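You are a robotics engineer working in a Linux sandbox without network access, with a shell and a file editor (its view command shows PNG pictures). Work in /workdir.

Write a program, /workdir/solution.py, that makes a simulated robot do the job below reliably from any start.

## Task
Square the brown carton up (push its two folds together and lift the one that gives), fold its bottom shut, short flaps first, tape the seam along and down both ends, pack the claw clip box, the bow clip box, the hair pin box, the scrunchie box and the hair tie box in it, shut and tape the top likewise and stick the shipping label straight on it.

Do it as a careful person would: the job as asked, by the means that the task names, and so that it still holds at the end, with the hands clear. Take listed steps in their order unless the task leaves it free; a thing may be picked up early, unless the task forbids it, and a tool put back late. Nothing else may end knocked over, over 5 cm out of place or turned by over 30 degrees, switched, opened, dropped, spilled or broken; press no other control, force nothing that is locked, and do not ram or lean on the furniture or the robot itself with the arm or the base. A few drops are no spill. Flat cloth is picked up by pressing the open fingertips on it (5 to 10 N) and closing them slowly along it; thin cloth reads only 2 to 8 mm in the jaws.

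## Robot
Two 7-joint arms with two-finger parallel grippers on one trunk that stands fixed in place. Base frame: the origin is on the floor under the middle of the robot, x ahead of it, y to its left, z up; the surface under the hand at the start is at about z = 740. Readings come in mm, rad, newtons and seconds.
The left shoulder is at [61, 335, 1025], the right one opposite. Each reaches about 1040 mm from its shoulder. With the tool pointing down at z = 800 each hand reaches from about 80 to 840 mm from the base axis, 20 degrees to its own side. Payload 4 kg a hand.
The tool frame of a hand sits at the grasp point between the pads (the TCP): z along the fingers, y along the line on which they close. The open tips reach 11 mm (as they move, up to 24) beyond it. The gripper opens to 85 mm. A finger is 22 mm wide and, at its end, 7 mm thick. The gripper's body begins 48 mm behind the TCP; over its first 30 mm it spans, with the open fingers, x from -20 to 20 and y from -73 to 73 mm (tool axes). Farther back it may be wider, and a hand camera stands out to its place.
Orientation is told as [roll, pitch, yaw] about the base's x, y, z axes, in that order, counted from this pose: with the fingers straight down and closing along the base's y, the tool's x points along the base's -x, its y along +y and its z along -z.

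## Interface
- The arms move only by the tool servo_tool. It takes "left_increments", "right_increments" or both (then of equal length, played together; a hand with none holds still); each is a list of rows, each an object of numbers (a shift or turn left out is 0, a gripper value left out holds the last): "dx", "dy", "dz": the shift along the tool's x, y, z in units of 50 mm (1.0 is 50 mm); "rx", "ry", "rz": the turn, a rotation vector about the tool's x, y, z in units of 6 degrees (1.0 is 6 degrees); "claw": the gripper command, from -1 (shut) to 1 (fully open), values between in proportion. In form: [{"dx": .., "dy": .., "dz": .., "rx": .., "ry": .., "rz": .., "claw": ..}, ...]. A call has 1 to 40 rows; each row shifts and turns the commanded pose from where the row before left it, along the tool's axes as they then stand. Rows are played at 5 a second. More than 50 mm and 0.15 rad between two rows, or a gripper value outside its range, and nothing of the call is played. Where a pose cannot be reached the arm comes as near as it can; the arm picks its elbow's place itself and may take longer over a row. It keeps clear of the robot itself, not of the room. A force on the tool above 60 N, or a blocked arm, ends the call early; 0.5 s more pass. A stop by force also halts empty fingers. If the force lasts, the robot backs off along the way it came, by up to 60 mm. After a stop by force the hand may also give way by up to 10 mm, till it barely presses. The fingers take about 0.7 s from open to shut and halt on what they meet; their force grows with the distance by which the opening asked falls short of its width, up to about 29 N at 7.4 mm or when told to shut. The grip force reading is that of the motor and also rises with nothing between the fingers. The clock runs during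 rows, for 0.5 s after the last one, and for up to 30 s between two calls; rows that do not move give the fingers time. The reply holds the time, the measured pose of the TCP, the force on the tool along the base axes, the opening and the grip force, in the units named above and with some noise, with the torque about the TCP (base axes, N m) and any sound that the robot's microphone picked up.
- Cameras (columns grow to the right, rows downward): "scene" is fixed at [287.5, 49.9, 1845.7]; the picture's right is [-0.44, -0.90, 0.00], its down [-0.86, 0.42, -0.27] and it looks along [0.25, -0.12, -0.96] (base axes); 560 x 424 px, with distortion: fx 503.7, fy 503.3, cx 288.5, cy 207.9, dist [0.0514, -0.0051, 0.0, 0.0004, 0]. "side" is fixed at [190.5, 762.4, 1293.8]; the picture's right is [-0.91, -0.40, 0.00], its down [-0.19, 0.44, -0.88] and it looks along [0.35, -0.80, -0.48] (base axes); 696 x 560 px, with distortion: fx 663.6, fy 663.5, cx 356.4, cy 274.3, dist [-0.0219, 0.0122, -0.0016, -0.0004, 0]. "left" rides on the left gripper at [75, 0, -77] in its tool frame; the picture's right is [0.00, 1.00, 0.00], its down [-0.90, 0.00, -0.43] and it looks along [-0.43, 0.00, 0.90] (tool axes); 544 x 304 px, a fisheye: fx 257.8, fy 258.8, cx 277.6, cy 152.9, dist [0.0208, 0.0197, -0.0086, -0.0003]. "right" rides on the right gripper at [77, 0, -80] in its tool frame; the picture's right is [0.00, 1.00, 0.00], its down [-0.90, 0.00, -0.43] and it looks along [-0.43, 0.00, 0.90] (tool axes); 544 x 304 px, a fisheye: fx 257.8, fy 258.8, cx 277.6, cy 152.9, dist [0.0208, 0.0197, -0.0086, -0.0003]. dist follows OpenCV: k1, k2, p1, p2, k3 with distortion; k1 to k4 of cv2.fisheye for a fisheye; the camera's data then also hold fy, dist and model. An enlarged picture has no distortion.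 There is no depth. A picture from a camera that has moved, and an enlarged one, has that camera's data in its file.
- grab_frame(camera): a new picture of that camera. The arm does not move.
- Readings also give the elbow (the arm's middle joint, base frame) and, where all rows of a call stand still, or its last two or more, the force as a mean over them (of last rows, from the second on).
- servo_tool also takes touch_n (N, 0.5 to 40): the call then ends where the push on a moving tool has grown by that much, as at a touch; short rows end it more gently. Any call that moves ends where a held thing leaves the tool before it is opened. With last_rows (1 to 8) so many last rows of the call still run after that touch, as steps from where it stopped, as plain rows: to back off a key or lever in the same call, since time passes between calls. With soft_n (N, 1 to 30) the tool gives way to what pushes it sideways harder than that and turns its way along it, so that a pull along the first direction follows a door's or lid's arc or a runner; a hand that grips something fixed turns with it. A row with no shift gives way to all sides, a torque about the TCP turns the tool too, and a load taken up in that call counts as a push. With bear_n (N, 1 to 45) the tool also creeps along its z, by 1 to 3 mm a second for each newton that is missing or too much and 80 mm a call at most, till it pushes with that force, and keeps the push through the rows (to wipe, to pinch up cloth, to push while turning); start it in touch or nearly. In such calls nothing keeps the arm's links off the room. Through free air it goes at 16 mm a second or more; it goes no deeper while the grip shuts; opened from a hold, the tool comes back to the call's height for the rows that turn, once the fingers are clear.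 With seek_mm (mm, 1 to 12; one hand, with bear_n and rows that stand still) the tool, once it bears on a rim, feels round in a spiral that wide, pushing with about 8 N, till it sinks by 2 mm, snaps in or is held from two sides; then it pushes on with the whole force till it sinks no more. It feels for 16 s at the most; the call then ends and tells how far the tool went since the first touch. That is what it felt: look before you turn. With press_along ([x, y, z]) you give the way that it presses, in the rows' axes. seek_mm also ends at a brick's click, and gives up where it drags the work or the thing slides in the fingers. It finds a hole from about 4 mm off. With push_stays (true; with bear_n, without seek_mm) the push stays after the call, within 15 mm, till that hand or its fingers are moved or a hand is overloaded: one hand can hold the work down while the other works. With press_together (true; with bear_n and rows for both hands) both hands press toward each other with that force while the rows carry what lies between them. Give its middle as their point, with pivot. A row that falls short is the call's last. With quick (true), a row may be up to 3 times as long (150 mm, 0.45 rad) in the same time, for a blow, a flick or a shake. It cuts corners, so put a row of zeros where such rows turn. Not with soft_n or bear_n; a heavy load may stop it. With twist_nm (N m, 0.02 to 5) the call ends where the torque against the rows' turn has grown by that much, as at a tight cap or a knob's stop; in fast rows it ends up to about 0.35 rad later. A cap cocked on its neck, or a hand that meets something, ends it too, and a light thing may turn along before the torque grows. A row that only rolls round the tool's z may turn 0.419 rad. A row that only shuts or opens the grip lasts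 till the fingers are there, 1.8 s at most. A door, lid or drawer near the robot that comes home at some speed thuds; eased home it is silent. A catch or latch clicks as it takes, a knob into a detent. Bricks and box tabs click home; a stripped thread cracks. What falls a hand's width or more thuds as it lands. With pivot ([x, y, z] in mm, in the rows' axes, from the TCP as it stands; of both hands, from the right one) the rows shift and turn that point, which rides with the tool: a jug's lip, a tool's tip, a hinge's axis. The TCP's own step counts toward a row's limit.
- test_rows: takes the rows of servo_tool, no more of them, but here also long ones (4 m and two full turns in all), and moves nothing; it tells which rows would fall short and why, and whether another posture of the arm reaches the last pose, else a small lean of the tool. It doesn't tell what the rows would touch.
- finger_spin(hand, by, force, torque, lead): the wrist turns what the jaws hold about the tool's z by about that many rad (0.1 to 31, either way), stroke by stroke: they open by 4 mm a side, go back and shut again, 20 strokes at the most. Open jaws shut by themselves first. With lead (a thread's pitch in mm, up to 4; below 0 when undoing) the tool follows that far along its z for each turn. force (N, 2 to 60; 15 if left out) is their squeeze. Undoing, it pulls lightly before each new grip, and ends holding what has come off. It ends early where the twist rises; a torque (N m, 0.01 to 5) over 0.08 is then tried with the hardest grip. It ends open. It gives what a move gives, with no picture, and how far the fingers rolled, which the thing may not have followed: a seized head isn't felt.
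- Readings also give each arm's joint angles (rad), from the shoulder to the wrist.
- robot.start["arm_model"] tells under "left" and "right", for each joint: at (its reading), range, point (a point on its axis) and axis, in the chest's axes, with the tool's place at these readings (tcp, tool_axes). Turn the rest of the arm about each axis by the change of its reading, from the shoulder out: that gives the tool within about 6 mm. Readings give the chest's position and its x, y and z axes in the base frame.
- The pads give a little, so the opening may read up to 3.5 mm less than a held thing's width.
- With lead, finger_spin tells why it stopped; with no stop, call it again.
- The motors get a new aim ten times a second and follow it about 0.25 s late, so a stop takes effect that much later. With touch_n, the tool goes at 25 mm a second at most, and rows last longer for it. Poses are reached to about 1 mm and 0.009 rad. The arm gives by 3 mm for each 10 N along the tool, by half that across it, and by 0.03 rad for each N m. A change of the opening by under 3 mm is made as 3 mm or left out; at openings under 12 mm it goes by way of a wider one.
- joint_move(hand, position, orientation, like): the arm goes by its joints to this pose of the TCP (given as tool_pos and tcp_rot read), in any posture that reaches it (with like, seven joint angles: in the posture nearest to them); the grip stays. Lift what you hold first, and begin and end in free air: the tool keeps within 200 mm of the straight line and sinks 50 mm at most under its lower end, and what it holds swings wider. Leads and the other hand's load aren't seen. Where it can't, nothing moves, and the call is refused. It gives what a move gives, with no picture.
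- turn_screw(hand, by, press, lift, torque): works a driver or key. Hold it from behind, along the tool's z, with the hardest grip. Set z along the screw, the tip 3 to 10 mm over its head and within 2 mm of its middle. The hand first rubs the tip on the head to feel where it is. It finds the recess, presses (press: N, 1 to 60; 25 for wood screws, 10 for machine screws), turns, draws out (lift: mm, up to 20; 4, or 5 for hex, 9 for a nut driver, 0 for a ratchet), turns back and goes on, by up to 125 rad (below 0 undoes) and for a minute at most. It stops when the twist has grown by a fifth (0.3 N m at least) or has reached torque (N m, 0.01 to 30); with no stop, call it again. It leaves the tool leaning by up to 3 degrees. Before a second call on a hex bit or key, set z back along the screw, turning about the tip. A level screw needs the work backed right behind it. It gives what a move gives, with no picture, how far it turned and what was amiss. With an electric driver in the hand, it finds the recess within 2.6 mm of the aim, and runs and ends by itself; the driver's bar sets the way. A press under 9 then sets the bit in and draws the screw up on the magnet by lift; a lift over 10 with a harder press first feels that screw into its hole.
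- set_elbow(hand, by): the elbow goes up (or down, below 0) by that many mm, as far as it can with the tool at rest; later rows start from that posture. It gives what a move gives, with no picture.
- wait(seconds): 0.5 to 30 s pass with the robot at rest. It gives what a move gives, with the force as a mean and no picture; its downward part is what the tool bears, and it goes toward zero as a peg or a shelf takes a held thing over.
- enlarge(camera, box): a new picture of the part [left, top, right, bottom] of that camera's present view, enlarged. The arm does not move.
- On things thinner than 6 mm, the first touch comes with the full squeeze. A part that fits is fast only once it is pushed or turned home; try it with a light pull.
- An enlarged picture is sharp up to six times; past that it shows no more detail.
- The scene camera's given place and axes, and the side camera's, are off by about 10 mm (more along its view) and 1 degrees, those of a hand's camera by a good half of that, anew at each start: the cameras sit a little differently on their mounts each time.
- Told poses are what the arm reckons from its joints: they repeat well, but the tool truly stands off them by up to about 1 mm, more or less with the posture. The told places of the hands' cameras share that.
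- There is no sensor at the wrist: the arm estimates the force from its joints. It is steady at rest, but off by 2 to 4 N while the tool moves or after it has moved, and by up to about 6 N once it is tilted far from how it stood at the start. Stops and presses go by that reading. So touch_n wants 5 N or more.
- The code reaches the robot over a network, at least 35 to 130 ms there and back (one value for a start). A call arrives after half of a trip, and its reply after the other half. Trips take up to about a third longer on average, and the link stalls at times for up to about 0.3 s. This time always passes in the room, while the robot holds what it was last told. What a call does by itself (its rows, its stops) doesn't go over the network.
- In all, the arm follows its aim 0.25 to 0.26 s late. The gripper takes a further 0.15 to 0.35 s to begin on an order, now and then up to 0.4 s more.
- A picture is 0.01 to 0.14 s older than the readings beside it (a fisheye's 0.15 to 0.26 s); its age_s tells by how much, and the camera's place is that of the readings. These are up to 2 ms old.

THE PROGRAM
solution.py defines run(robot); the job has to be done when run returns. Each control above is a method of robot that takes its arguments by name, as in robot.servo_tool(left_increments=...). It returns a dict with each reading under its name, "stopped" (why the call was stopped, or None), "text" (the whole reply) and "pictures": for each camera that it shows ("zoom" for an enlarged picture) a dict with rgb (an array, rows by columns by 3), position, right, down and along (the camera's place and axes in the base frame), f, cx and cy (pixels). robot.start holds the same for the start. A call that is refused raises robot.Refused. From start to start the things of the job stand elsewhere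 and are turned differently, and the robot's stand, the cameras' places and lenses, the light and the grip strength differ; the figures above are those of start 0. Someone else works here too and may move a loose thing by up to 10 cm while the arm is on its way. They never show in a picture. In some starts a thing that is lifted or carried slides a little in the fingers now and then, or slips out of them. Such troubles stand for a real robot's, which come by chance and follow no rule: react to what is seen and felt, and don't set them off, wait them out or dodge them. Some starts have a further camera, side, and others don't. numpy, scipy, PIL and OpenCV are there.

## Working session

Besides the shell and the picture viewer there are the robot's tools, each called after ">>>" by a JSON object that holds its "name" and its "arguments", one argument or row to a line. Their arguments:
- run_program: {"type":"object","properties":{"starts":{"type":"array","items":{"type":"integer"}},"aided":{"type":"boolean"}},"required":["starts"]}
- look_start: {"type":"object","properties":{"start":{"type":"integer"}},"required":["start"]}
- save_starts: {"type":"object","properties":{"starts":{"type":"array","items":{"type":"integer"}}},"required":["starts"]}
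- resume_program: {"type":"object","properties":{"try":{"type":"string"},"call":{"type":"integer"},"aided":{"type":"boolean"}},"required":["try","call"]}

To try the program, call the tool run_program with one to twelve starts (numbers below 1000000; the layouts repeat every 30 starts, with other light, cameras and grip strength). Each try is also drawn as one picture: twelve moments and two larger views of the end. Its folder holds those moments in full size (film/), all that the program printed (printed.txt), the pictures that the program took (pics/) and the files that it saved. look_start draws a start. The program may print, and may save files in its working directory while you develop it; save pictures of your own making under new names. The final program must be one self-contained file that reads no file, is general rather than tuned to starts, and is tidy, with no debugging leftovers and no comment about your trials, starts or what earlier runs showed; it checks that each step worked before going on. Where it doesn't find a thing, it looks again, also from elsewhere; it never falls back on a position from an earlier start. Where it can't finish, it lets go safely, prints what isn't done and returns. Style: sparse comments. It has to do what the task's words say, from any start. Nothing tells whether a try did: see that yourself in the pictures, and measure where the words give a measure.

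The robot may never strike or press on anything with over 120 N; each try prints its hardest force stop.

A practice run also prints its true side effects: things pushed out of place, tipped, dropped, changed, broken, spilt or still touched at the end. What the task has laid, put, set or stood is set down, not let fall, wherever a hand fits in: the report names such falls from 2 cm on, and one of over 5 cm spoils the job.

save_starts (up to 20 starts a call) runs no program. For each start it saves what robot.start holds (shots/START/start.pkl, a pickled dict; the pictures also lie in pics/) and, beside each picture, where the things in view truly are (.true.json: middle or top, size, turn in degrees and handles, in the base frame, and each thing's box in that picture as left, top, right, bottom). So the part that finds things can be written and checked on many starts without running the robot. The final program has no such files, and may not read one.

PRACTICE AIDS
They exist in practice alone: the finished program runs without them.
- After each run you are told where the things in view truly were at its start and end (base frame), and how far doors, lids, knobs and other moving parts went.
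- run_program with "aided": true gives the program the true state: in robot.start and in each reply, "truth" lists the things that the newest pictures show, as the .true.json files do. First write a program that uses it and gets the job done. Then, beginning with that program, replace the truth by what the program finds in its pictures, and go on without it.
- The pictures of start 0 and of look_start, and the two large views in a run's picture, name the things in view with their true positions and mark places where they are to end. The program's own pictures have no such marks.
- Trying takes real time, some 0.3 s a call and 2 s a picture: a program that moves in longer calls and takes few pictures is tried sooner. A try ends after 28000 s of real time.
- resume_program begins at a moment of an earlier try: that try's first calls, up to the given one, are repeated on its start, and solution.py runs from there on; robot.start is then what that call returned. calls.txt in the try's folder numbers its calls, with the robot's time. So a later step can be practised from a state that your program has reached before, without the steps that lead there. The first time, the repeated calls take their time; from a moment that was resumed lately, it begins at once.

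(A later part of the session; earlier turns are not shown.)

View /workdir/tmp/m.png

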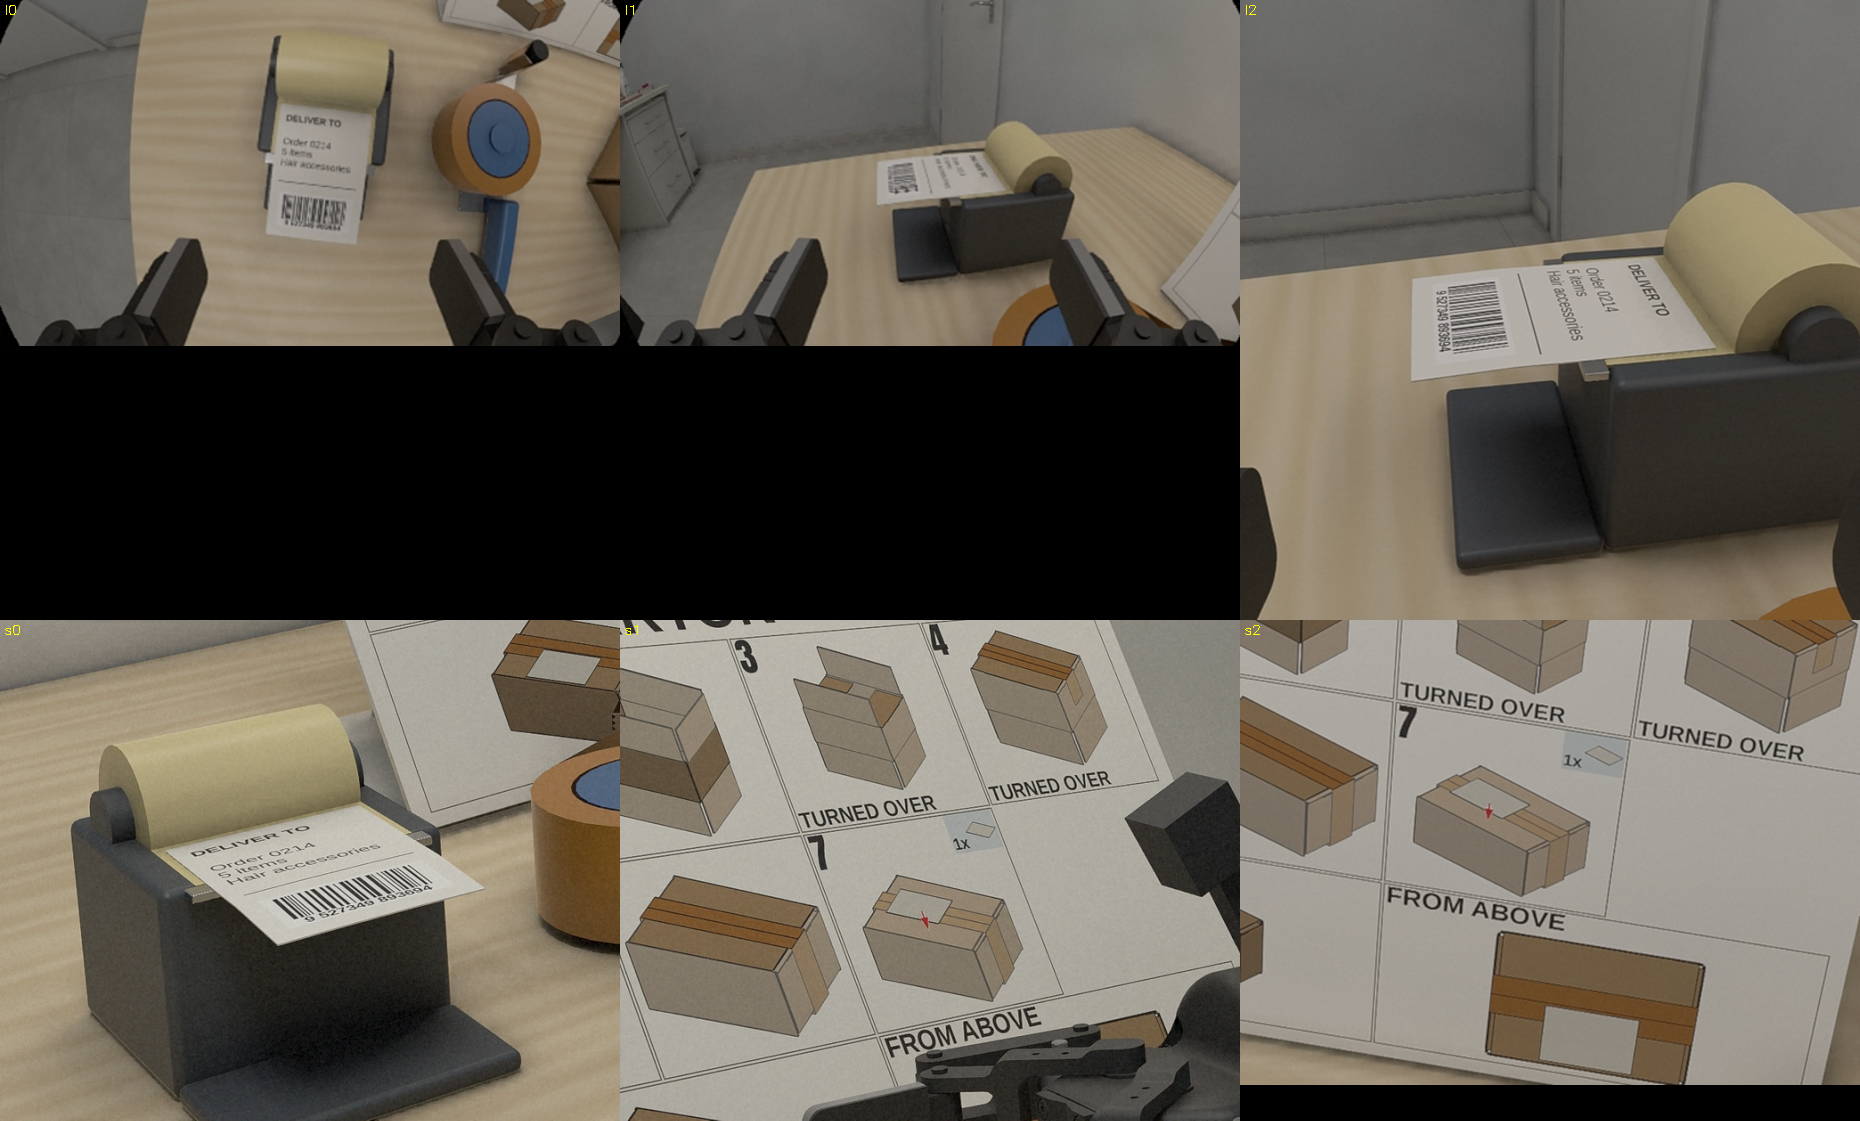

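```bash
cd /workdir && wc -l src/* exp/* | tail -50
```

```text
    1 src/arms7.py
  135 src/base0.py
   43 src/calib0.py
   37 src/cam.py
  304 src/core.py
   36 src/dev.py
   38 src/kin0.py
   69 src/mv0.py
   68 src/mv1.py
   16 exp/e1.py
   10 exp/e10.py
   18 exp/e11.py
   21 exp/e12.py
   17 exp/e13.py
   25 exp/e14.py
   30 exp/e15.py
   23 exp/e16.py
   14 exp/e17.py
    6 exp/e18.py
   20 exp/e19.py
   26 exp/e2.py
    4 exp/e20.py
   27 exp/e21.py
   24 exp/e22.py
   12 exp/e23.py
   34 exp/e3.py
   17 exp/e4.py
    5 exp/e4b.py
   25 exp/e5.py
   25 exp/e5b.py
   14 exp/e6.py
   13 exp/e6b.py
    9 exp/e6c.py
   10 exp/e7.py
   18 exp/e8.py
    7 exp/e9.py
 1201 total
```

```bash
cd /workdir && cat src/core.py
```

```text
import cv2
import numpy as np
from scipy.optimize import least_squares
from scipy.spatial.transform import Rotation

DEG = np.pi/180
X, Y, Z = np.eye(3)
DOWN = np.diag([-1., 1., -1.])
HANDS = ('left', 'right')
TABLE = 740.


class Failed(Exception):
    pass


def V(*a):
    return np.array(a, float)


def norm(v):
    return np.linalg.norm(v, axis=-1)


def unit(v):
    return v/norm(v)[..., None]


def level(v):
    return unit(V(v[0], v[1], 0))


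def heading(deg):
    return V(np.cos(deg*DEG), np.sin(deg*DEG), 0)


def bearing(v):
    return np.arctan2(v[1], v[0])/DEG


def wrap(deg, period=360):
    return (deg+period/2) % period-period/2


def at_height(p, z):
    return V(p[0], p[1], z)


def turn(axis, deg):
    return Rotation.from_rotvec(unit(axis)*deg*DEG).as_matrix()


def rotvec(R):
    return Rotation.from_matrix(R).as_rotvec()


def frame(z, x):
    z = unit(z)
    x = unit(x-z*(z @ x))
    return np.column_stack([x, np.cross(z, x), z])


def tip_reach(gap):
    return 24.3-57*(1-np.sqrt(1-(gap/114-.103)**2))


def at_tip(tip, R, gap=0.):
    return tip-R[:, 2]*tip_reach(gap), R


def shift(pose, d):
    return pose[0]+d, pose[1]


def steps_between(a, b, step, angle):
    return max(1, int(np.ceil(max(norm(b[0]-a[0])/step, norm(rotvec(a[1].T @ b[1]))/DEG/angle)-1e-6)))


def line(a, b, n):
    w = rotvec(a[1].T @ b[1])
    return [(a[0]+(b[0]-a[0])*k/n, a[1] @ Rotation.from_rotvec(w*k/n).as_matrix()) for k in range(1, n+1)]


def dense(start, ways, step=40., angle=8.):
    """Fills in rows between the given poses, equally many for each hand."""
    out = {h: [] for h in ways}
    for k in range(max(map(len, ways.values()))):
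        ends = {h: (out[h][-1] if out[h] else start[h], w[min(k, len(w)-1)]) for h, w in ways.items()}
        n = max(steps_between(*e, step, angle) for e in ends.values())
        for h, e in ends.items():
            out[h] += line(*e, n)
    return out


class Arm:
    """Kinematics for many postures at once."""
    RADII = V(58, 60, 52, 52, 58, 50, 48, 52, 20, 24)

    def __init__(self, start, hand):
        m = start['arm_model'][hand]
        origin, axes = V(*start['chest position']), np.array(start['chest axes']).T
        self.zero = V(*m['at'])
        self.low, self.high = np.array(m['range']).T
        self.points = np.array(m['point']) @ axes.T+origin
        self.axes = unit(np.array(m['axis'])) @ axes.T
        self.tcp, self.tool = axes @ m['tcp']+origin, axes @ np.array(m['tool_axes']).T
        self.cross = np.array([np.cross(a, np.eye(3)).T for a in self.axes])

    def forward(self, Q):
        d = (Q-self.zero)[:, :, None, None]
        turns = np.eye(3)+np.sin(d)*self.cross+(1-np.cos(d))*(self.cross @ self.cross)
        R, t = np.tile(np.eye(3), (len(Q), 1, 1)), np.zeros((len(Q), 3))
        P, A = [], []
        for i in range(7):
            P.append(R @ self.points[i]+t)
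            A.append(R @ self.axes[i])
            R = R @ turns[:, i]
            t = P[-1]-R @ self.points[i]
        return R @ self.tcp+t, R @ self.tool, np.stack(P, 1), np.stack(A, 1)

    def solve(self, Q, pose, rounds):
        """Moves the joints as little as possible, as the arm's own control does."""
        for k in range(rounds+1):
            p, R, P, A = self.forward(Q)
            e = np.c_[(pose[0]-p)/300, rotvec(pose[1] @ R.transpose(0, 2, 1))]
            if k == rounds:
                return Q, norm(e)
            Jt = np.concatenate([np.cross(A, p[:, None]-P)/300, A], 2)
            dq = (Jt @ np.linalg.solve(Jt.transpose(0, 2, 1) @ Jt+1e-3*np.eye(6), e[..., None]))[..., 0]
            dq *= np.minimum(1, .4/(np.abs(dq).max(1, keepdims=True)+1e-9))
            Q = np.clip(Q+dq, self.low, self.high)

    def balls(self, Q):
        p, R, P, _ = self.forward(Q)
        shoulder, elbow, wrist, flange = P[:, 1], P[:, 3], P[:, 5], P[:, 6]
        return np.stack([.4*shoulder+.6*elbow, elbow, (2*elbow+wrist)/3, (elbow+2*wrist)/3, wrist, (wrist+flange)/2,
                         flange, p-R[:, :, 2]*75, p, p+R @ V(76, 0, -85)], 1)


class Room:
    """What the links must keep clear of: the wall on the right and upright boxes."""

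    def __init__(self):
        self.wall = -500.
        self.boxes = {}

    def put(self, name, middle, yaw, size):
        self.boxes[name] = at_height(middle, TABLE), turn(Z, yaw), V(size[0]/2, size[1]/2, size[2])

    def distance(self, P, skip=()):
        d = np.minimum(P[..., 1]-self.wall, P[..., 2]-TABLE)
        for name, (c, R, half) in self.boxes.items():
            if name not in skip:
                o = np.abs((P-c) @ R)-half
                d = np.minimum(d, norm(np.maximum(o, 0))+np.minimum(o.max(-1), 0))
        return d


class Bot:
    def __init__(self, robot):
        self.robot, self.last = robot, robot.start
        self.arm = {h: Arm(robot.start, h) for h in HANDS}
        self.room = Room()
        self.random = np.random.default_rng(0)
        self.aim = {h: self.pose(h) for h in HANDS}

    def call(self, name, **args):
        reply = getattr(self.robot, name)(**args)
        if 'left_tool_pos' in reply:
            self.last = reply
        return reply

    def pose(self, h):
        return V(*self.last[h+'_tool_pos']), Rotation.from_euler('xyz', self.last[h+'_tcp_rot']).as_matrix() @ DOWN

    def joints(self, h):
        return V(*self.last[h+'_joint angles'])

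    def force(self, h):
        return V(*self.last[h+'_wrist_force'])

    def gap(self, h):
        return self.last[h+'_finger_gap']

    def wait(self, seconds):
        self.call('wait', seconds=seconds)

    def rows(self, h, path, gap):
        rows, (p, R) = [], self.aim[h]
        for q, S in path:
            values = np.r_[R.T @ (q-p)/50, rotvec(R.T @ S)/DEG/6]
            rows.append(dict(zip(('dx', 'dy', 'dz', 'rx', 'ry', 'rz'), values.tolist())))
            p, R = q, S
        if gap is not None:
            rows[0]['claw'] = float(np.clip(gap/42.5-1, -1, 1))
        return rows

    def rows_off_wall(self, path):
        arm, Q = self.arm['right'], self.joints('right')[None]
        for k, pose in enumerate(path):
            Q, _ = arm.solve(Q, pose, 2)
            if arm.balls(Q)[0, 1, 1] < self.room.wall+68:
                return k
        return len(path)

    def play(self, paths, gaps, letting_go=False, **options):
        """Plays the rows; tells whether an expected touch ended them."""
        done, total = 0, len(next(iter(paths.values())))
        while done < total:
            n = min(40, total-done)
            if 'right' in paths and self.rows_off_wall(paths['right'][done:done+n]) < n:
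                self.call('set_elbow', hand='right', by=300)
                n = max(self.rows_off_wall(paths['right'][done:done+n]), min(n, 3))
            part = {h: p[done:done+n] for h, p in paths.items()}
            reply = self.call('servo_tool', **{h+'_increments': self.rows(h, p, gaps.get(h)) for h, p in part.items()}, **options)
            done += n
            short = [l for l in reply['text'].split('\n') if 'out of reach' in l]
            trouble = reply['stopped'] or (short and short[0])
            for h, p in part.items():
                self.aim[h] = self.pose(h) if trouble else p[-1]
            if trouble:
                if 'as much as was asked' in trouble:
                    return True
                if letting_go and 'left the tool' in trouble:
                    rest = dense(self.aim, {h: p[-1:] for h, p in paths.items()}, 4)
                    return self.play(rest, gaps, True)
                raise Failed(trouble)
        return False

    def go(self, h, *poses, step=40., angle=8., gap=None, **options):
        return self.play(dense(self.aim, {h: poses}, step, angle), {h: gap}, **options)

    def both(self, *pairs, step=40., angle=8., gaps=(None, None), **options):
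        ways = {h: [p[i] for p in pairs] for i, h in enumerate(HANDS)}
        return self.play(dense(self.aim, ways, step, angle), dict(zip(HANDS, gaps)), **options)

    def nudge(self, h, d, **options):
        return self.go(h, shift(self.aim[h], d), **options)

    def grip(self, h, gap, rows=5):
        self.play({h: [self.aim[h]]*rows}, {h: gap})

    def clearance(self, h, Q, other, count):
        arm = self.arm[h]
        B, r = arm.balls(Q)[:, :count], Arm.RADII[:count]
        free = (self.room.distance(B)-r).min(1)
        apart = (norm(B[:, :, None]-other)-r[:, None]-Arm.RADII).min((1, 2))
        base = (norm(B[:, 3:]-V(*arm.points[0][:2], 0)-Z*np.clip(B[:, 3:, 2:], 0, 1025))-r[3:]-55).min(1)
        return np.minimum.reduce([free, apart, base])

    def follow(self, h, Q, path, other, count=7):
        """Where each posture ends on this path, and its least margin on the way."""
        arm, margin = self.arm[h], np.full(len(Q), 1e3)
        for pose in path:
            Q, miss = arm.solve(Q, pose, 3)
            joint = np.minimum(Q-arm.low, arm.high-Q).min(1)*250
            margin = np.minimum.reduce([margin, joint, self.clearance(h, Q, other, count), 100-miss*2e4])
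        return Q, margin

    def postures(self, h, poses, other, tries=96):
        arm = self.arm[h]
        seeds = self.random.uniform((-1.6, 0, -1.8, .6, -2.6, -1.8, -2.8), (1.6, 1.9, 1.8, 2.4, 2.6, 1.8, 2.8), (tries, 7))
        seeds[0] = self.joints(h)
        Q, miss = arm.solve(seeds, poses[0], 25)
        Q = Q[miss < 2e-3]
        if not len(Q):
            return Q, np.zeros(0)
        return Q, self.follow(h, Q, dense({h: poses[0]}, {h: poses}, 50, 10)[h], other)[1]

    def other_arm(self, h):
        o = HANDS[h == 'left']
        return self.arm[o].balls(self.joints(o)[None])[0]

    def stage(self, h, poses, gap=None, alone=False):
        """Goes to the first pose, in a posture that is good for all of them."""
        other = self.other_arm(h)
        later = other+1e4*Z if alone else other
        rest = dense({h: poses[0]}, {h: poses}, 50, 10)[h]
        here = self.joints(h)
        q, straight = self.follow(h, here[None], dense(self.aim, {h: poses[:1]})[h], other, 10)
        straight = min(straight[0]+15, self.follow(h, q, rest, later)[1][0])
        if straight < 35:
            Q, margin = self.postures(h, poses, later)
            for k in np.linspace(.1, .9, 9) if len(Q) else ():
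                margin = np.minimum(margin, self.clearance(h, here+(Q-here)*k, other, 10)+15)
            score = np.minimum(margin, 60)-3*np.abs(Q-here).max(1)
            for i in np.argsort(-score)[:6]:
                if margin[i] < straight+8:
                    break
                try:
                    self.jump(h, poses[0], Q[i])
                    straight = margin[i]
                    break
                except self.robot.Refused:
                    continue
        self.go(h, poses[0], gap=gap)
        return straight

    def jump(self, h, pose, like):
        angles = Rotation.from_matrix(pose[1] @ DOWN.T).as_euler('xyz')
        reply = self.call('joint_move', hand=h, position=pose[0].tolist(), orientation=angles.tolist(), like=like.tolist())
        self.aim[h] = self.pose(h)
        if reply['stopped']:
            raise Failed(reply['stopped'])
```

```bash
cd /workdir && cat src/cam.py src/dev.py src/mv1.py src/mv0.py src/calib0.py off.py
```

```text
def project(c, P):
    d = np.asarray(P, float)-c['position']
    x, y, z = d @ c['right'], d @ c['down'], d @ c['along']
    k = c.get('dist')
    if c.get('model') == 'fisheye':
        r = np.hypot(x, y)+1e-9
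        t = np.arctan2(r, z)
        m = t*(1+k[0]*t**2+k[1]*t**4+k[2]*t**6+k[3]*t**8)/r
        x, y = x*m, y*m
    else:
        x, y = x/z, y/z
        if k is not None:
            r2 = x*x+y*y
            m = 1+k[0]*r2+k[1]*r2**2+k[4]*r2**3
            x, y = x*m+2*k[2]*x*y+k[3]*(r2+2*x*x), y*m+k[2]*(r2+2*y*y)+2*k[3]*x*y
    return np.stack([c['f']*x+c['cx'], c.get('fy', c['f'])*y+c['cy']], -1)


def rays(c, uv):
    uv = np.asarray(uv, float)
    K = np.array([[c['f'], 0, c['cx']], [0, c.get('fy', c['f']), c['cy']], [0, 0, 1]])
    undistort = cv2.fisheye.undistortPoints if c.get('model') == 'fisheye' else cv2.undistortPoints
    n = undistort(uv.reshape(-1, 1, 2), K, np.asarray(c.get('dist', np.zeros(5)), float)).reshape(-1, 2)
    return unit(n[:, :1]*c['right']+n[:, 1:]*c['down']+c['along']).reshape(uv.shape[:-1]+(3,))


def on_plane(c, uv, z):
    d = rays(c, uv)
    return c['position']+d*((z-c['position'][2])/d[..., 2])[..., None]


def viewpoint(target, along, distance, up):
    """The tool pose whose camera looks at the target, with up at the picture's top."""
    R = frame(along, up) @ turn(Y, 25.5)
    return target-unit(along)*distance-R @ V(76, 0, -78), R

import pickle, time
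np.set_printoptions(precision=1, suppress=True, linewidth=200)
TRUTH = {}; SEEN = []
_call = Bot.call
def _dev_call(self, name, **a):
    r = _call(self, name, **a)
    for t in r.get('truth', []): TRUTH[t['name']] = t
    SEEN[:] = [t['name'] for t in r.get('truth', [])]
    if name in ('joint_move', 'set_elbow'): print('   ', name, a['hand'], 't=%.0f' % r['t'], np.round(r[a['hand']+'_joint angles'], 2).tolist())
    if r.get('stopped'): print('    STOP', r['stopped'][:90])
    return r
Bot.call = _dev_call
_stage = Bot.stage
def _dev_stage(self, h, poses, *a, **k):
    m = _stage(self, h, poses, *a, **k)
    if m < 30: print('    stage', h, 'margin %.0f' % m, np.round(self.joints(h), 2).tolist())
    return m
Bot.stage = _dev_stage
def save(name, p):
    cv2.imwrite(name+'.png', p['rgb'][:, :, ::-1]); pickle.dump(p, open(name+'.pkl', 'wb'))
def snap(b, cam, name):
    p = b.call('grab_frame', camera=cam)['pictures'][cam]; save(name, p); return p
def zoom_at(b, cam, P, rad, name):
    c = b.call('grab_frame', camera=cam)['pictures'][cam]; uv = project(c, P); r = rad/norm(P-c['position'])*c['f']; H, W = c['rgb'].shape[:2]
    box = [max(0, uv[0]-r), max(0, uv[1]-r*H/W), min(W, uv[0]+r), min(H, uv[1]+r*H/W)]
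    try: save(name, b.call('enlarge', camera=cam, box=[int(v) for v in box])['pictures']['zoom'])
    except b.robot.Refused: save(name, c)
def state(b, tag='', look=True):
    if look: b.call('grab_frame', camera='scene')
    s = tag+' t=%.0f' % b.last['t']
    for h in HANDS: s += ' %s%s' % (h[0], str(np.round(b.force(h)).astype(int).tolist()).replace(' ', ''))
    s += ' '+' '.join(''.join(w[0] for w in n.split()[2:])+'=%.0f' % t['now'] for n, t in sorted(TRUTH.items()) if 'now' in t and n in SEEN and abs(t['now']) > .9)
    if 'brown carton' in SEEN:
        c = TRUTH['brown carton']; s += ' | c%s y%.0f t%.0f' % (str([int(v) for v in c['centre']]).replace(' ', ''), c['yaw'], c['tilt'])
    print(s)

LONG, SHORT, HIGH, FLAP = 213.5, 153.5, 91., 73.
def lean(n, r, g):
    """Fingers toward n, the hand standing back along r by g degrees, its camera on the outer side."""
    return frame(n*np.cos(g*DEG)-r*np.sin(g*DEG), -n*np.sin(g*DEG)-r*np.cos(g*DEG))
def side_pose(point, n, r, g, gap):
    R = lean(n, r, g); return point-R[:, 2]*tip_reach(gap)+R[:, 0]*10, R
def tip_over(b, c, u, c1, u1, rho=35, g=46, gap=70, roll=90):
    yaw = wrap(bearing(u1)-bearing(u)); hold = LONG/2+1.75-5
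    def poses(c, k, half):
        w = turn(Z, yaw*k) @ u; r = turn(w, rho-roll*k) @ Z
        return [side_pose(c-s*w*half, s*w, r, g, gap) for s in (1, -1)]
    top = TABLE+160 if roll else c[2]+15
    A = [poses(at_height(c, TABLE+270), 0, 150), poses(c, 0, 140)]
    W = [poses(at_height(c+(c1-c)*k, top), k, hold) for k in np.linspace(0, 1, 19)]
    E = [poses(c1, 1, 140), poses(at_height(c1, TABLE+270), 1, 150)]
    for i, h in enumerate(HANDS): b.stage(h, [p[i] for p in A+W+E], gap, alone=True)
    b.both(A[1]); b.both(poses(c, 0, 118), step=10); b.both(poses(c, 0, hold), step=3); state(b, 'squeeze')
    b.both(*W, step=15); state(b, 'air')
    b.both(poses(c1+8*Z, 1, hold), step=15); b.both(poses(c1-1*Z, 1, hold), step=3); state(b, 'down')
    b.both(poses(c1, 1, 112), step=3, letting_go=True); b.both(E[0], step=12); state(b, 'open')
    b.both(E[1])
def room7(b):
    b.room.wall = -535
    b.room.put('feeder', V(550, 474, 0), -97, (100, 190, 106)); b.room.put('gun', V(525, 298, 0), -5, (307, 125, 58))
    b.room.put('tray', V(506, -358, 0), -173, (215, 205, 38))
    l = TRUTH.get('carton leaflet', {'centre': (799, 125, 0), 'yaw': -91})
    b.room.put('leaflet', V(*l['centre']), l['yaw'], (420, 193, 265))

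def touching(point, normal, R, gap=0.):
    """The pose in which the fingertips just meet a face."""
    return at_tip(point+normal*(10*abs(R[:, 0] @ normal)+(gap/2+6)*abs(R[:, 1] @ normal)), R, gap)
def flap_pose(hinge, n, angle, R, s=55, off=2.):
    f = Z*np.cos(angle*DEG)+n*np.sin(angle*DEG); o = Z*np.sin(angle*DEG)-n*np.cos(angle*DEG)
    return touching(hinge+s*f+off*o, o, R)
def carton_truth():
    t = TRUTH['brown carton inside']; return at_height(t['top'], TABLE), heading(TRUTH['brown carton']['yaw'])

def fold_long(b, c, t, top, along=30):
    """top: height of the shut flaps' upper face"""
    g = np.cross(Z, t); RL = lean(-g, Z, 48); RR = lean(-t, Z, 90); m = at_height(c+along*t, top-2)
    def pair(a, lift=0):
        L = flap_pose(m+g*SHORT/2, -g, a, RL, s=np.interp(a, (30, 80), (55, 42)))
        f = Z*np.cos(a*DEG)+g*np.sin(a*DEG); o = Z*np.sin(a*DEG)-g*np.cos(a*DEG)
        R = touching(m-g*SHORT/2+55*f+2*o+Z*4*np.sin(a*DEG)*0, o, RR, 0)
        return [shift(L, lift*Z), shift(R, lift*Z)]
    hold = at_tip(m+2*Z, RR, 30)
    for i, h in enumerate(HANDS): b.stage(h, [p[i] for p in (pair(-25, 110), pair(-25), pair(45), pair(90))], 0, alone=True)
    b.both(pair(-25))
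    b.both(*[pair(a) for a in np.arange(-20, 46, 5)]); state(b, 'long45')
    b.both(*[pair(a) for a in np.arange(50, 81, 5)]); state(b, 'long80')
    b.go('left', pair(88)[0], pair(98)[0], step=4); state(b, 'L down')
    b.go('right', shift(hold, 3*Z), step=4, gap=30); state(b, 'cross')
    b.go('right', shift(hold, -8*Z), step=3); state(b, 'press')
    b.nudge('left', 20*Z+10*g, step=6); b.nudge('left', 100*Z+60*g); state(b, 'alone')
SLANT = 20
def gun_pose(roller, G):
    gx, gy, gz = G.T; s = SLANT*DEG
    return roller+G @ V(-184.5, 30, 3), frame(gx*np.sin(s)-gz*np.cos(s), gx)
def gun_axes(t, lam):
    gz = np.cross(Z, t); gx = -(Z*np.cos(lam*DEG)+t*np.sin(lam*DEG)); return np.column_stack([gx, np.cross(gz, gx), gz])
def roller_now(b):
    p, R = b.pose('left'); p0, R0 = gun_pose(V(0, 0, 0), np.eye(3)); return p-R @ R0.T @ p0
def take_gun(b, roller, yaw):
    P = gun_pose(roller, turn(Z, yaw))
    b.stage('left', [shift(P, 220*Z), P], 55)
    b.go('left', shift(P, 40*Z)); b.go('left', P, step=12); b.grip('left', 0)
    b.nudge('left', 20*Z, step=4); b.nudge('left', 200*Z, step=20)
TABLE = 740.
LONG, SHORT, HIGH, FLAP = 207., 147., 88., 73.
def reach(gap): return 24.3-57*(1-np.sqrt(1-(gap/114-.103)**2))
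def at_tip(tip, R, gap=0.): return tip-R[:, 2]*reach(gap), R
def flat(v): return unit(V(v[0], v[1], 0))
def heading(deg): return V(np.cos(deg*D), np.sin(deg*D), 0)
def lean(n, r, g):
    """fingers point along n, the hand stands back along r by g degrees; the camera is on the outer side"""
    return frame(n*np.cos(g*D)-r*np.sin(g*D), -n*np.sin(g*D)-r*np.cos(g*D))
def side_pose(point, n, r, g, gap):
    R = lean(n, r, g); return point-R[:, 2]*reach(gap)+R[:, 0]*10, R
def state(b, tag=''):
    b.grab('scene'); T = b.truth; s = tag+' t=%.0f' % b.last['t']
    for h in SIDES: s += ' %s%s' % (h[0], np.round(b.force(h)).astype(int))
    s += ' '+' '.join(''.join(w[0] for w in n.split()[2:])+'=%.0f' % t['now'] for n, t in sorted(T.items()) if 'now' in t and n in b.seen)
    c = T['brown carton']; s += ' | c%s yaw %s tilt %s' % (c['centre'], c['yaw'], c['tilt'])
    print(s)
def pop(b, lf, u):
    v = np.cross(Z, u); R = frame(-Z, -v); rf = lf+357*u
    b.go2(at_tip(lf-20*u+90*Z, R), at_tip(rf+16*u+90*Z, R), gaps=(0, 0))
    b.go2(at_tip(lf-14*u+12*Z, R), at_tip(rf+14*u+12*Z, R))
    b.go2(at_tip(lf-14*u+1.5*Z, R), at_tip(rf+14*u+1.5*Z, R), step=4)
    load = 17.
    def poses(th):
        k = np.interp(th, (25, 50), (1, 0)); d = (LONG+3+SHORT*np.cos(th*D))*u+SHORT*np.sin(th*D)*Z
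        be = np.degrees(np.arctan2(d[2], d @ u))*np.interp(th, (15, 50), (0, .6))
        Rr = axr(v, -be) @ R; n = axr(v, -be) @ u; RL = axr(v, -np.interp(th, (40, 90), (0, 38))) @ R
        over = np.interp(th, (0, 25, 50), (3.5, 3.5, 12))
        return (at_tip(lf+(k*load+(1-k)*2-7)*u+np.interp(th, (40, 90), (1.5, 5.5))*Z, RL),
                at_tip(lf+d+5*Z+n*(7-k*load-(1-k)*2)+Rr[:, 2]*over, Rr))
    def follow(ths):
        P = [poses(t) for t in ths]; return b.play({h: [p[i] for p in P] for i, h in enumerate(SIDES)})
    b.go2(*poses(0), step=3); state(b, 'load')
    follow(np.arange(2, 25, 2)); state(b, '24')
    follow(np.arange(26, 51, 2)); state(b, '50')
    follow(np.arange(53, 93, 3)); state(b, '95')
    follow(np.arange(88, 46, -4)); state(b, '47')
    b.go2((b.p['left']-15*u+5*Z, None), (b.p['right']+40*u-10*Z, None), step=8); state(b, 'free')
def overbend(b, lf, u, th0):
    v = np.cross(Z, u); R = frame(-Z, -v)
    RL = lean(v, Z, 52); tip = lf+105*u-(HIGH/2+FLAP-10)*v
    b.go('left', b.p['left']+170*Z, R, gap=70)
    b.go('left', *at_tip(tip-70*v+170*Z, RL, 70)); b.go('left', *at_tip(tip-45*v+35*Z, RL, 70)); b.go('left', *at_tip(tip+18*Z, RL, 70), step=15)
    b.go('left', *at_tip(tip+(3.5+6-5)*Z, RL, 70), step=4); state(b, 'hold')
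    def pose(th):
        s = SHORT-20; w = u*np.cos(th*D)+Z*np.sin(th*D)
        x = max(SHORT*np.cos(th*D), s*np.cos(th*D))
        return at_tip(lf+(LONG+x+9)*u+(s*np.sin(th*D)+3)*Z, R)
    b.go('right', *pose(th0-12), step=15)
    b.play({'right': [pose(t) for t in np.arange(th0-8, 130, 4).tolist()+[131]]}); state(b, 'over')
    b.note(b.r.wait(seconds=20)); state(b, 'held')
    b.play({'right': [pose(t) for t in np.arange(128, 60, -5)]}); state(b, 'back')
    b.go2((b.p['left']+8*Z, None), (b.p['right']+30*u, None), step=8)
    b.go('left', b.p['left']-60*v+30*Z); state(b, 'free')
def tip_over(b, c, u, c1, u1, rho=35, g=46, gap=70):
    """carry the carton (middle c) to c1 while it turns by a quarter, the near side going up"""
    yaw = np.degrees(np.arctan2(np.cross(u, u1)[2], u @ u1))
    def poses(c, k, half):
        w = axr(Z, yaw*k) @ u; r = axr(w, rho-90*k) @ Z
        return [side_pose(c-s*w*half, s*w, r, g, gap) for s in (1, -1)]
    b.go2(*poses(c+170*Z, 0, 150), gaps=(gap, gap)); b.go2(*poses(c, 0, 140))
    b.go2(*poses(c, 0, 118), step=10); b.go2(*poses(c, 0, 103.5), step=3); state(b, 'squeeze')
    top = TABLE+160
    W = [poses(c+(top-c[2])*k*Z, 0, 103.5) for k in np.linspace(0, 1, 7)[1:]]
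    W += [poses(V(*(c+(c1-c)*k)[:2], top), k, 103.5) for k in np.linspace(0, 1, 19)[1:]]
    b.play({h: [p[i] for p in W] for i, h in enumerate(SIDES)}); state(b, 'air')
    b.go2(*poses(c1+8*Z, 1, 103.5), step=15); b.go2(*poses(c1-1*Z, 1, 103.5), step=3); state(b, 'down')
    b.go2(*poses(c1, 1, 112), step=3); b.go2(*poses(c1, 1, 140), step=12); state(b, 'open')
    b.go2(*poses(c1+140*Z, 1, 150))
from scipy.optimize import least_squares
def shifted(c, e):
    A = np.array([c['right'], c['down'], c['along']]).T
    B = A @ Rot.from_rotvec(e[3:]*D).as_matrix()
    return dict(c, position=c['position']+A @ e[:3], right=B[:, 0], down=B[:, 1], along=B[:, 2])
def table_view(c, z, box, s):
    xs = np.arange(box[0], box[1], 1/s); ys = np.arange(box[2], box[3], 1/s)
    P = np.stack(np.broadcast_arrays(xs[:, None], ys[None], z), -1)
    uv = project(c, P).astype(np.float32); H, W = c['rgb'].shape[:2]
    d = P-c['position']; n = np.linalg.norm(d, axis=-1)
    ok = (uv[..., 0] > 3) & (uv[..., 0] < W-4) & (uv[..., 1] > 3) & (uv[..., 1] < H-4) & (d @ c['along'] > .45*n) & (-d[..., 2] > .5*n)
    return cv2.remap(c['rgb'], uv[..., 0], uv[..., 1], cv2.INTER_CUBIC), ok, uv
def finger_mask(c):
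    H, W = c['rgb'].shape[:2]; m = np.zeros((H, W), np.uint8)
    for s in (1, -1):
        cv2.fillPoly(m, [np.int32([(c['cx']+s*x, y) for x, y in ((70, 180), (125, 180), (165, 230), (235, 230), (260, H), (0, H), (0, 275), (100, 275), (75, 230))])], 1)
    return m > 0
def calibrate(views, z=760., s=1.):
    box = (200, 950, -720, 620); sift = cv2.SIFT_create(1500, contrastThreshold=0.012); F = []
    for c in views:
        im, ok, uv = table_view(c, z, box, s)
        ok &= cv2.remap(np.uint8(~finger_mask(c)), uv[..., 0], uv[..., 1], cv2.INTER_NEAREST) > 0
        g = cv2.cvtColor(im, cv2.COLOR_RGB2GRAY); g = np.uint8(np.clip(g*(140/np.median(g[ok])), 0, 255))
        kp, de = sift.detectAndCompute(g, cv2.erode(np.uint8(ok), np.ones((9, 9))))
        xy = np.array([k.pt for k in kp])-0.25
        P = np.c_[box[0]+xy[:, 1]/s, box[2]+xy[:, 0]/s, np.full(len(xy), z)]
        d = rays(c, project(c, P)); F.append((d @ np.array([c['right'], c['down'], c['along']]).T, de, P))
    I, J, A, B = [], [], [], []
    for i in range(len(views)):
        for j in range(i):
            for m, n in cv2.BFMatcher().knnMatch(F[i][1], F[j][1], k=2):
                if m.distance < .75*n.distance and np.linalg.norm(F[i][2][m.queryIdx]-F[j][2][m.trainIdx]) < 150:
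                    I.append(i); J.append(j); A.append(F[i][0][m.queryIdx]); B.append(F[j][0][m.trainIdx])
    I, J, A, B = map(np.array, (I, J, A, B))
    def miss(e):
        C = [shifted(c, e) for c in views]; O = np.array([c['position'] for c in C]); M = np.array([[c['right'], c['down'], c['along']] for c in C])
        a = np.einsum('ni,nij->nj', A, M[I]); b = np.einsum('ni,nij->nj', B, M[J]); n = np.cross(a, b)
        return np.einsum('ni,ni->n', O[I]-O[J], n)/np.linalg.norm(n, axis=1)
    e = np.zeros(6); prior = V(6, 6, 6, .7, .7, .7)
    for gate in (25, 6, 2.5):
        keep = np.abs(miss(e)) < gate
        e = least_squares(lambda x: np.r_[miss(x)[keep], 2*x/prior], e, loss='soft_l1', f_scale=gate/4).x
    return e, int(keep.sum()), float(np.std(miss(e)[keep])), np.bincount(np.r_[I[keep], J[keep]])
import pickle, json, sys, types
def load(*files):
    g = {}
    exec(''.join(open(f).read() for f in files), g); return g
class Fake:
    class Refused(Exception): pass
    def __init__(s, k): s.start = pickle.load(open(f'/workdir/shots/{k}/start.pkl', 'rb'))
def truth(k):
    import glob
    T = {}
    for f in sorted(glob.glob(f'/workdir/shots/{k}/pics/*.true.json')):
        for t in json.load(open(f))['things']: T[t['name']] = t
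    return T
```

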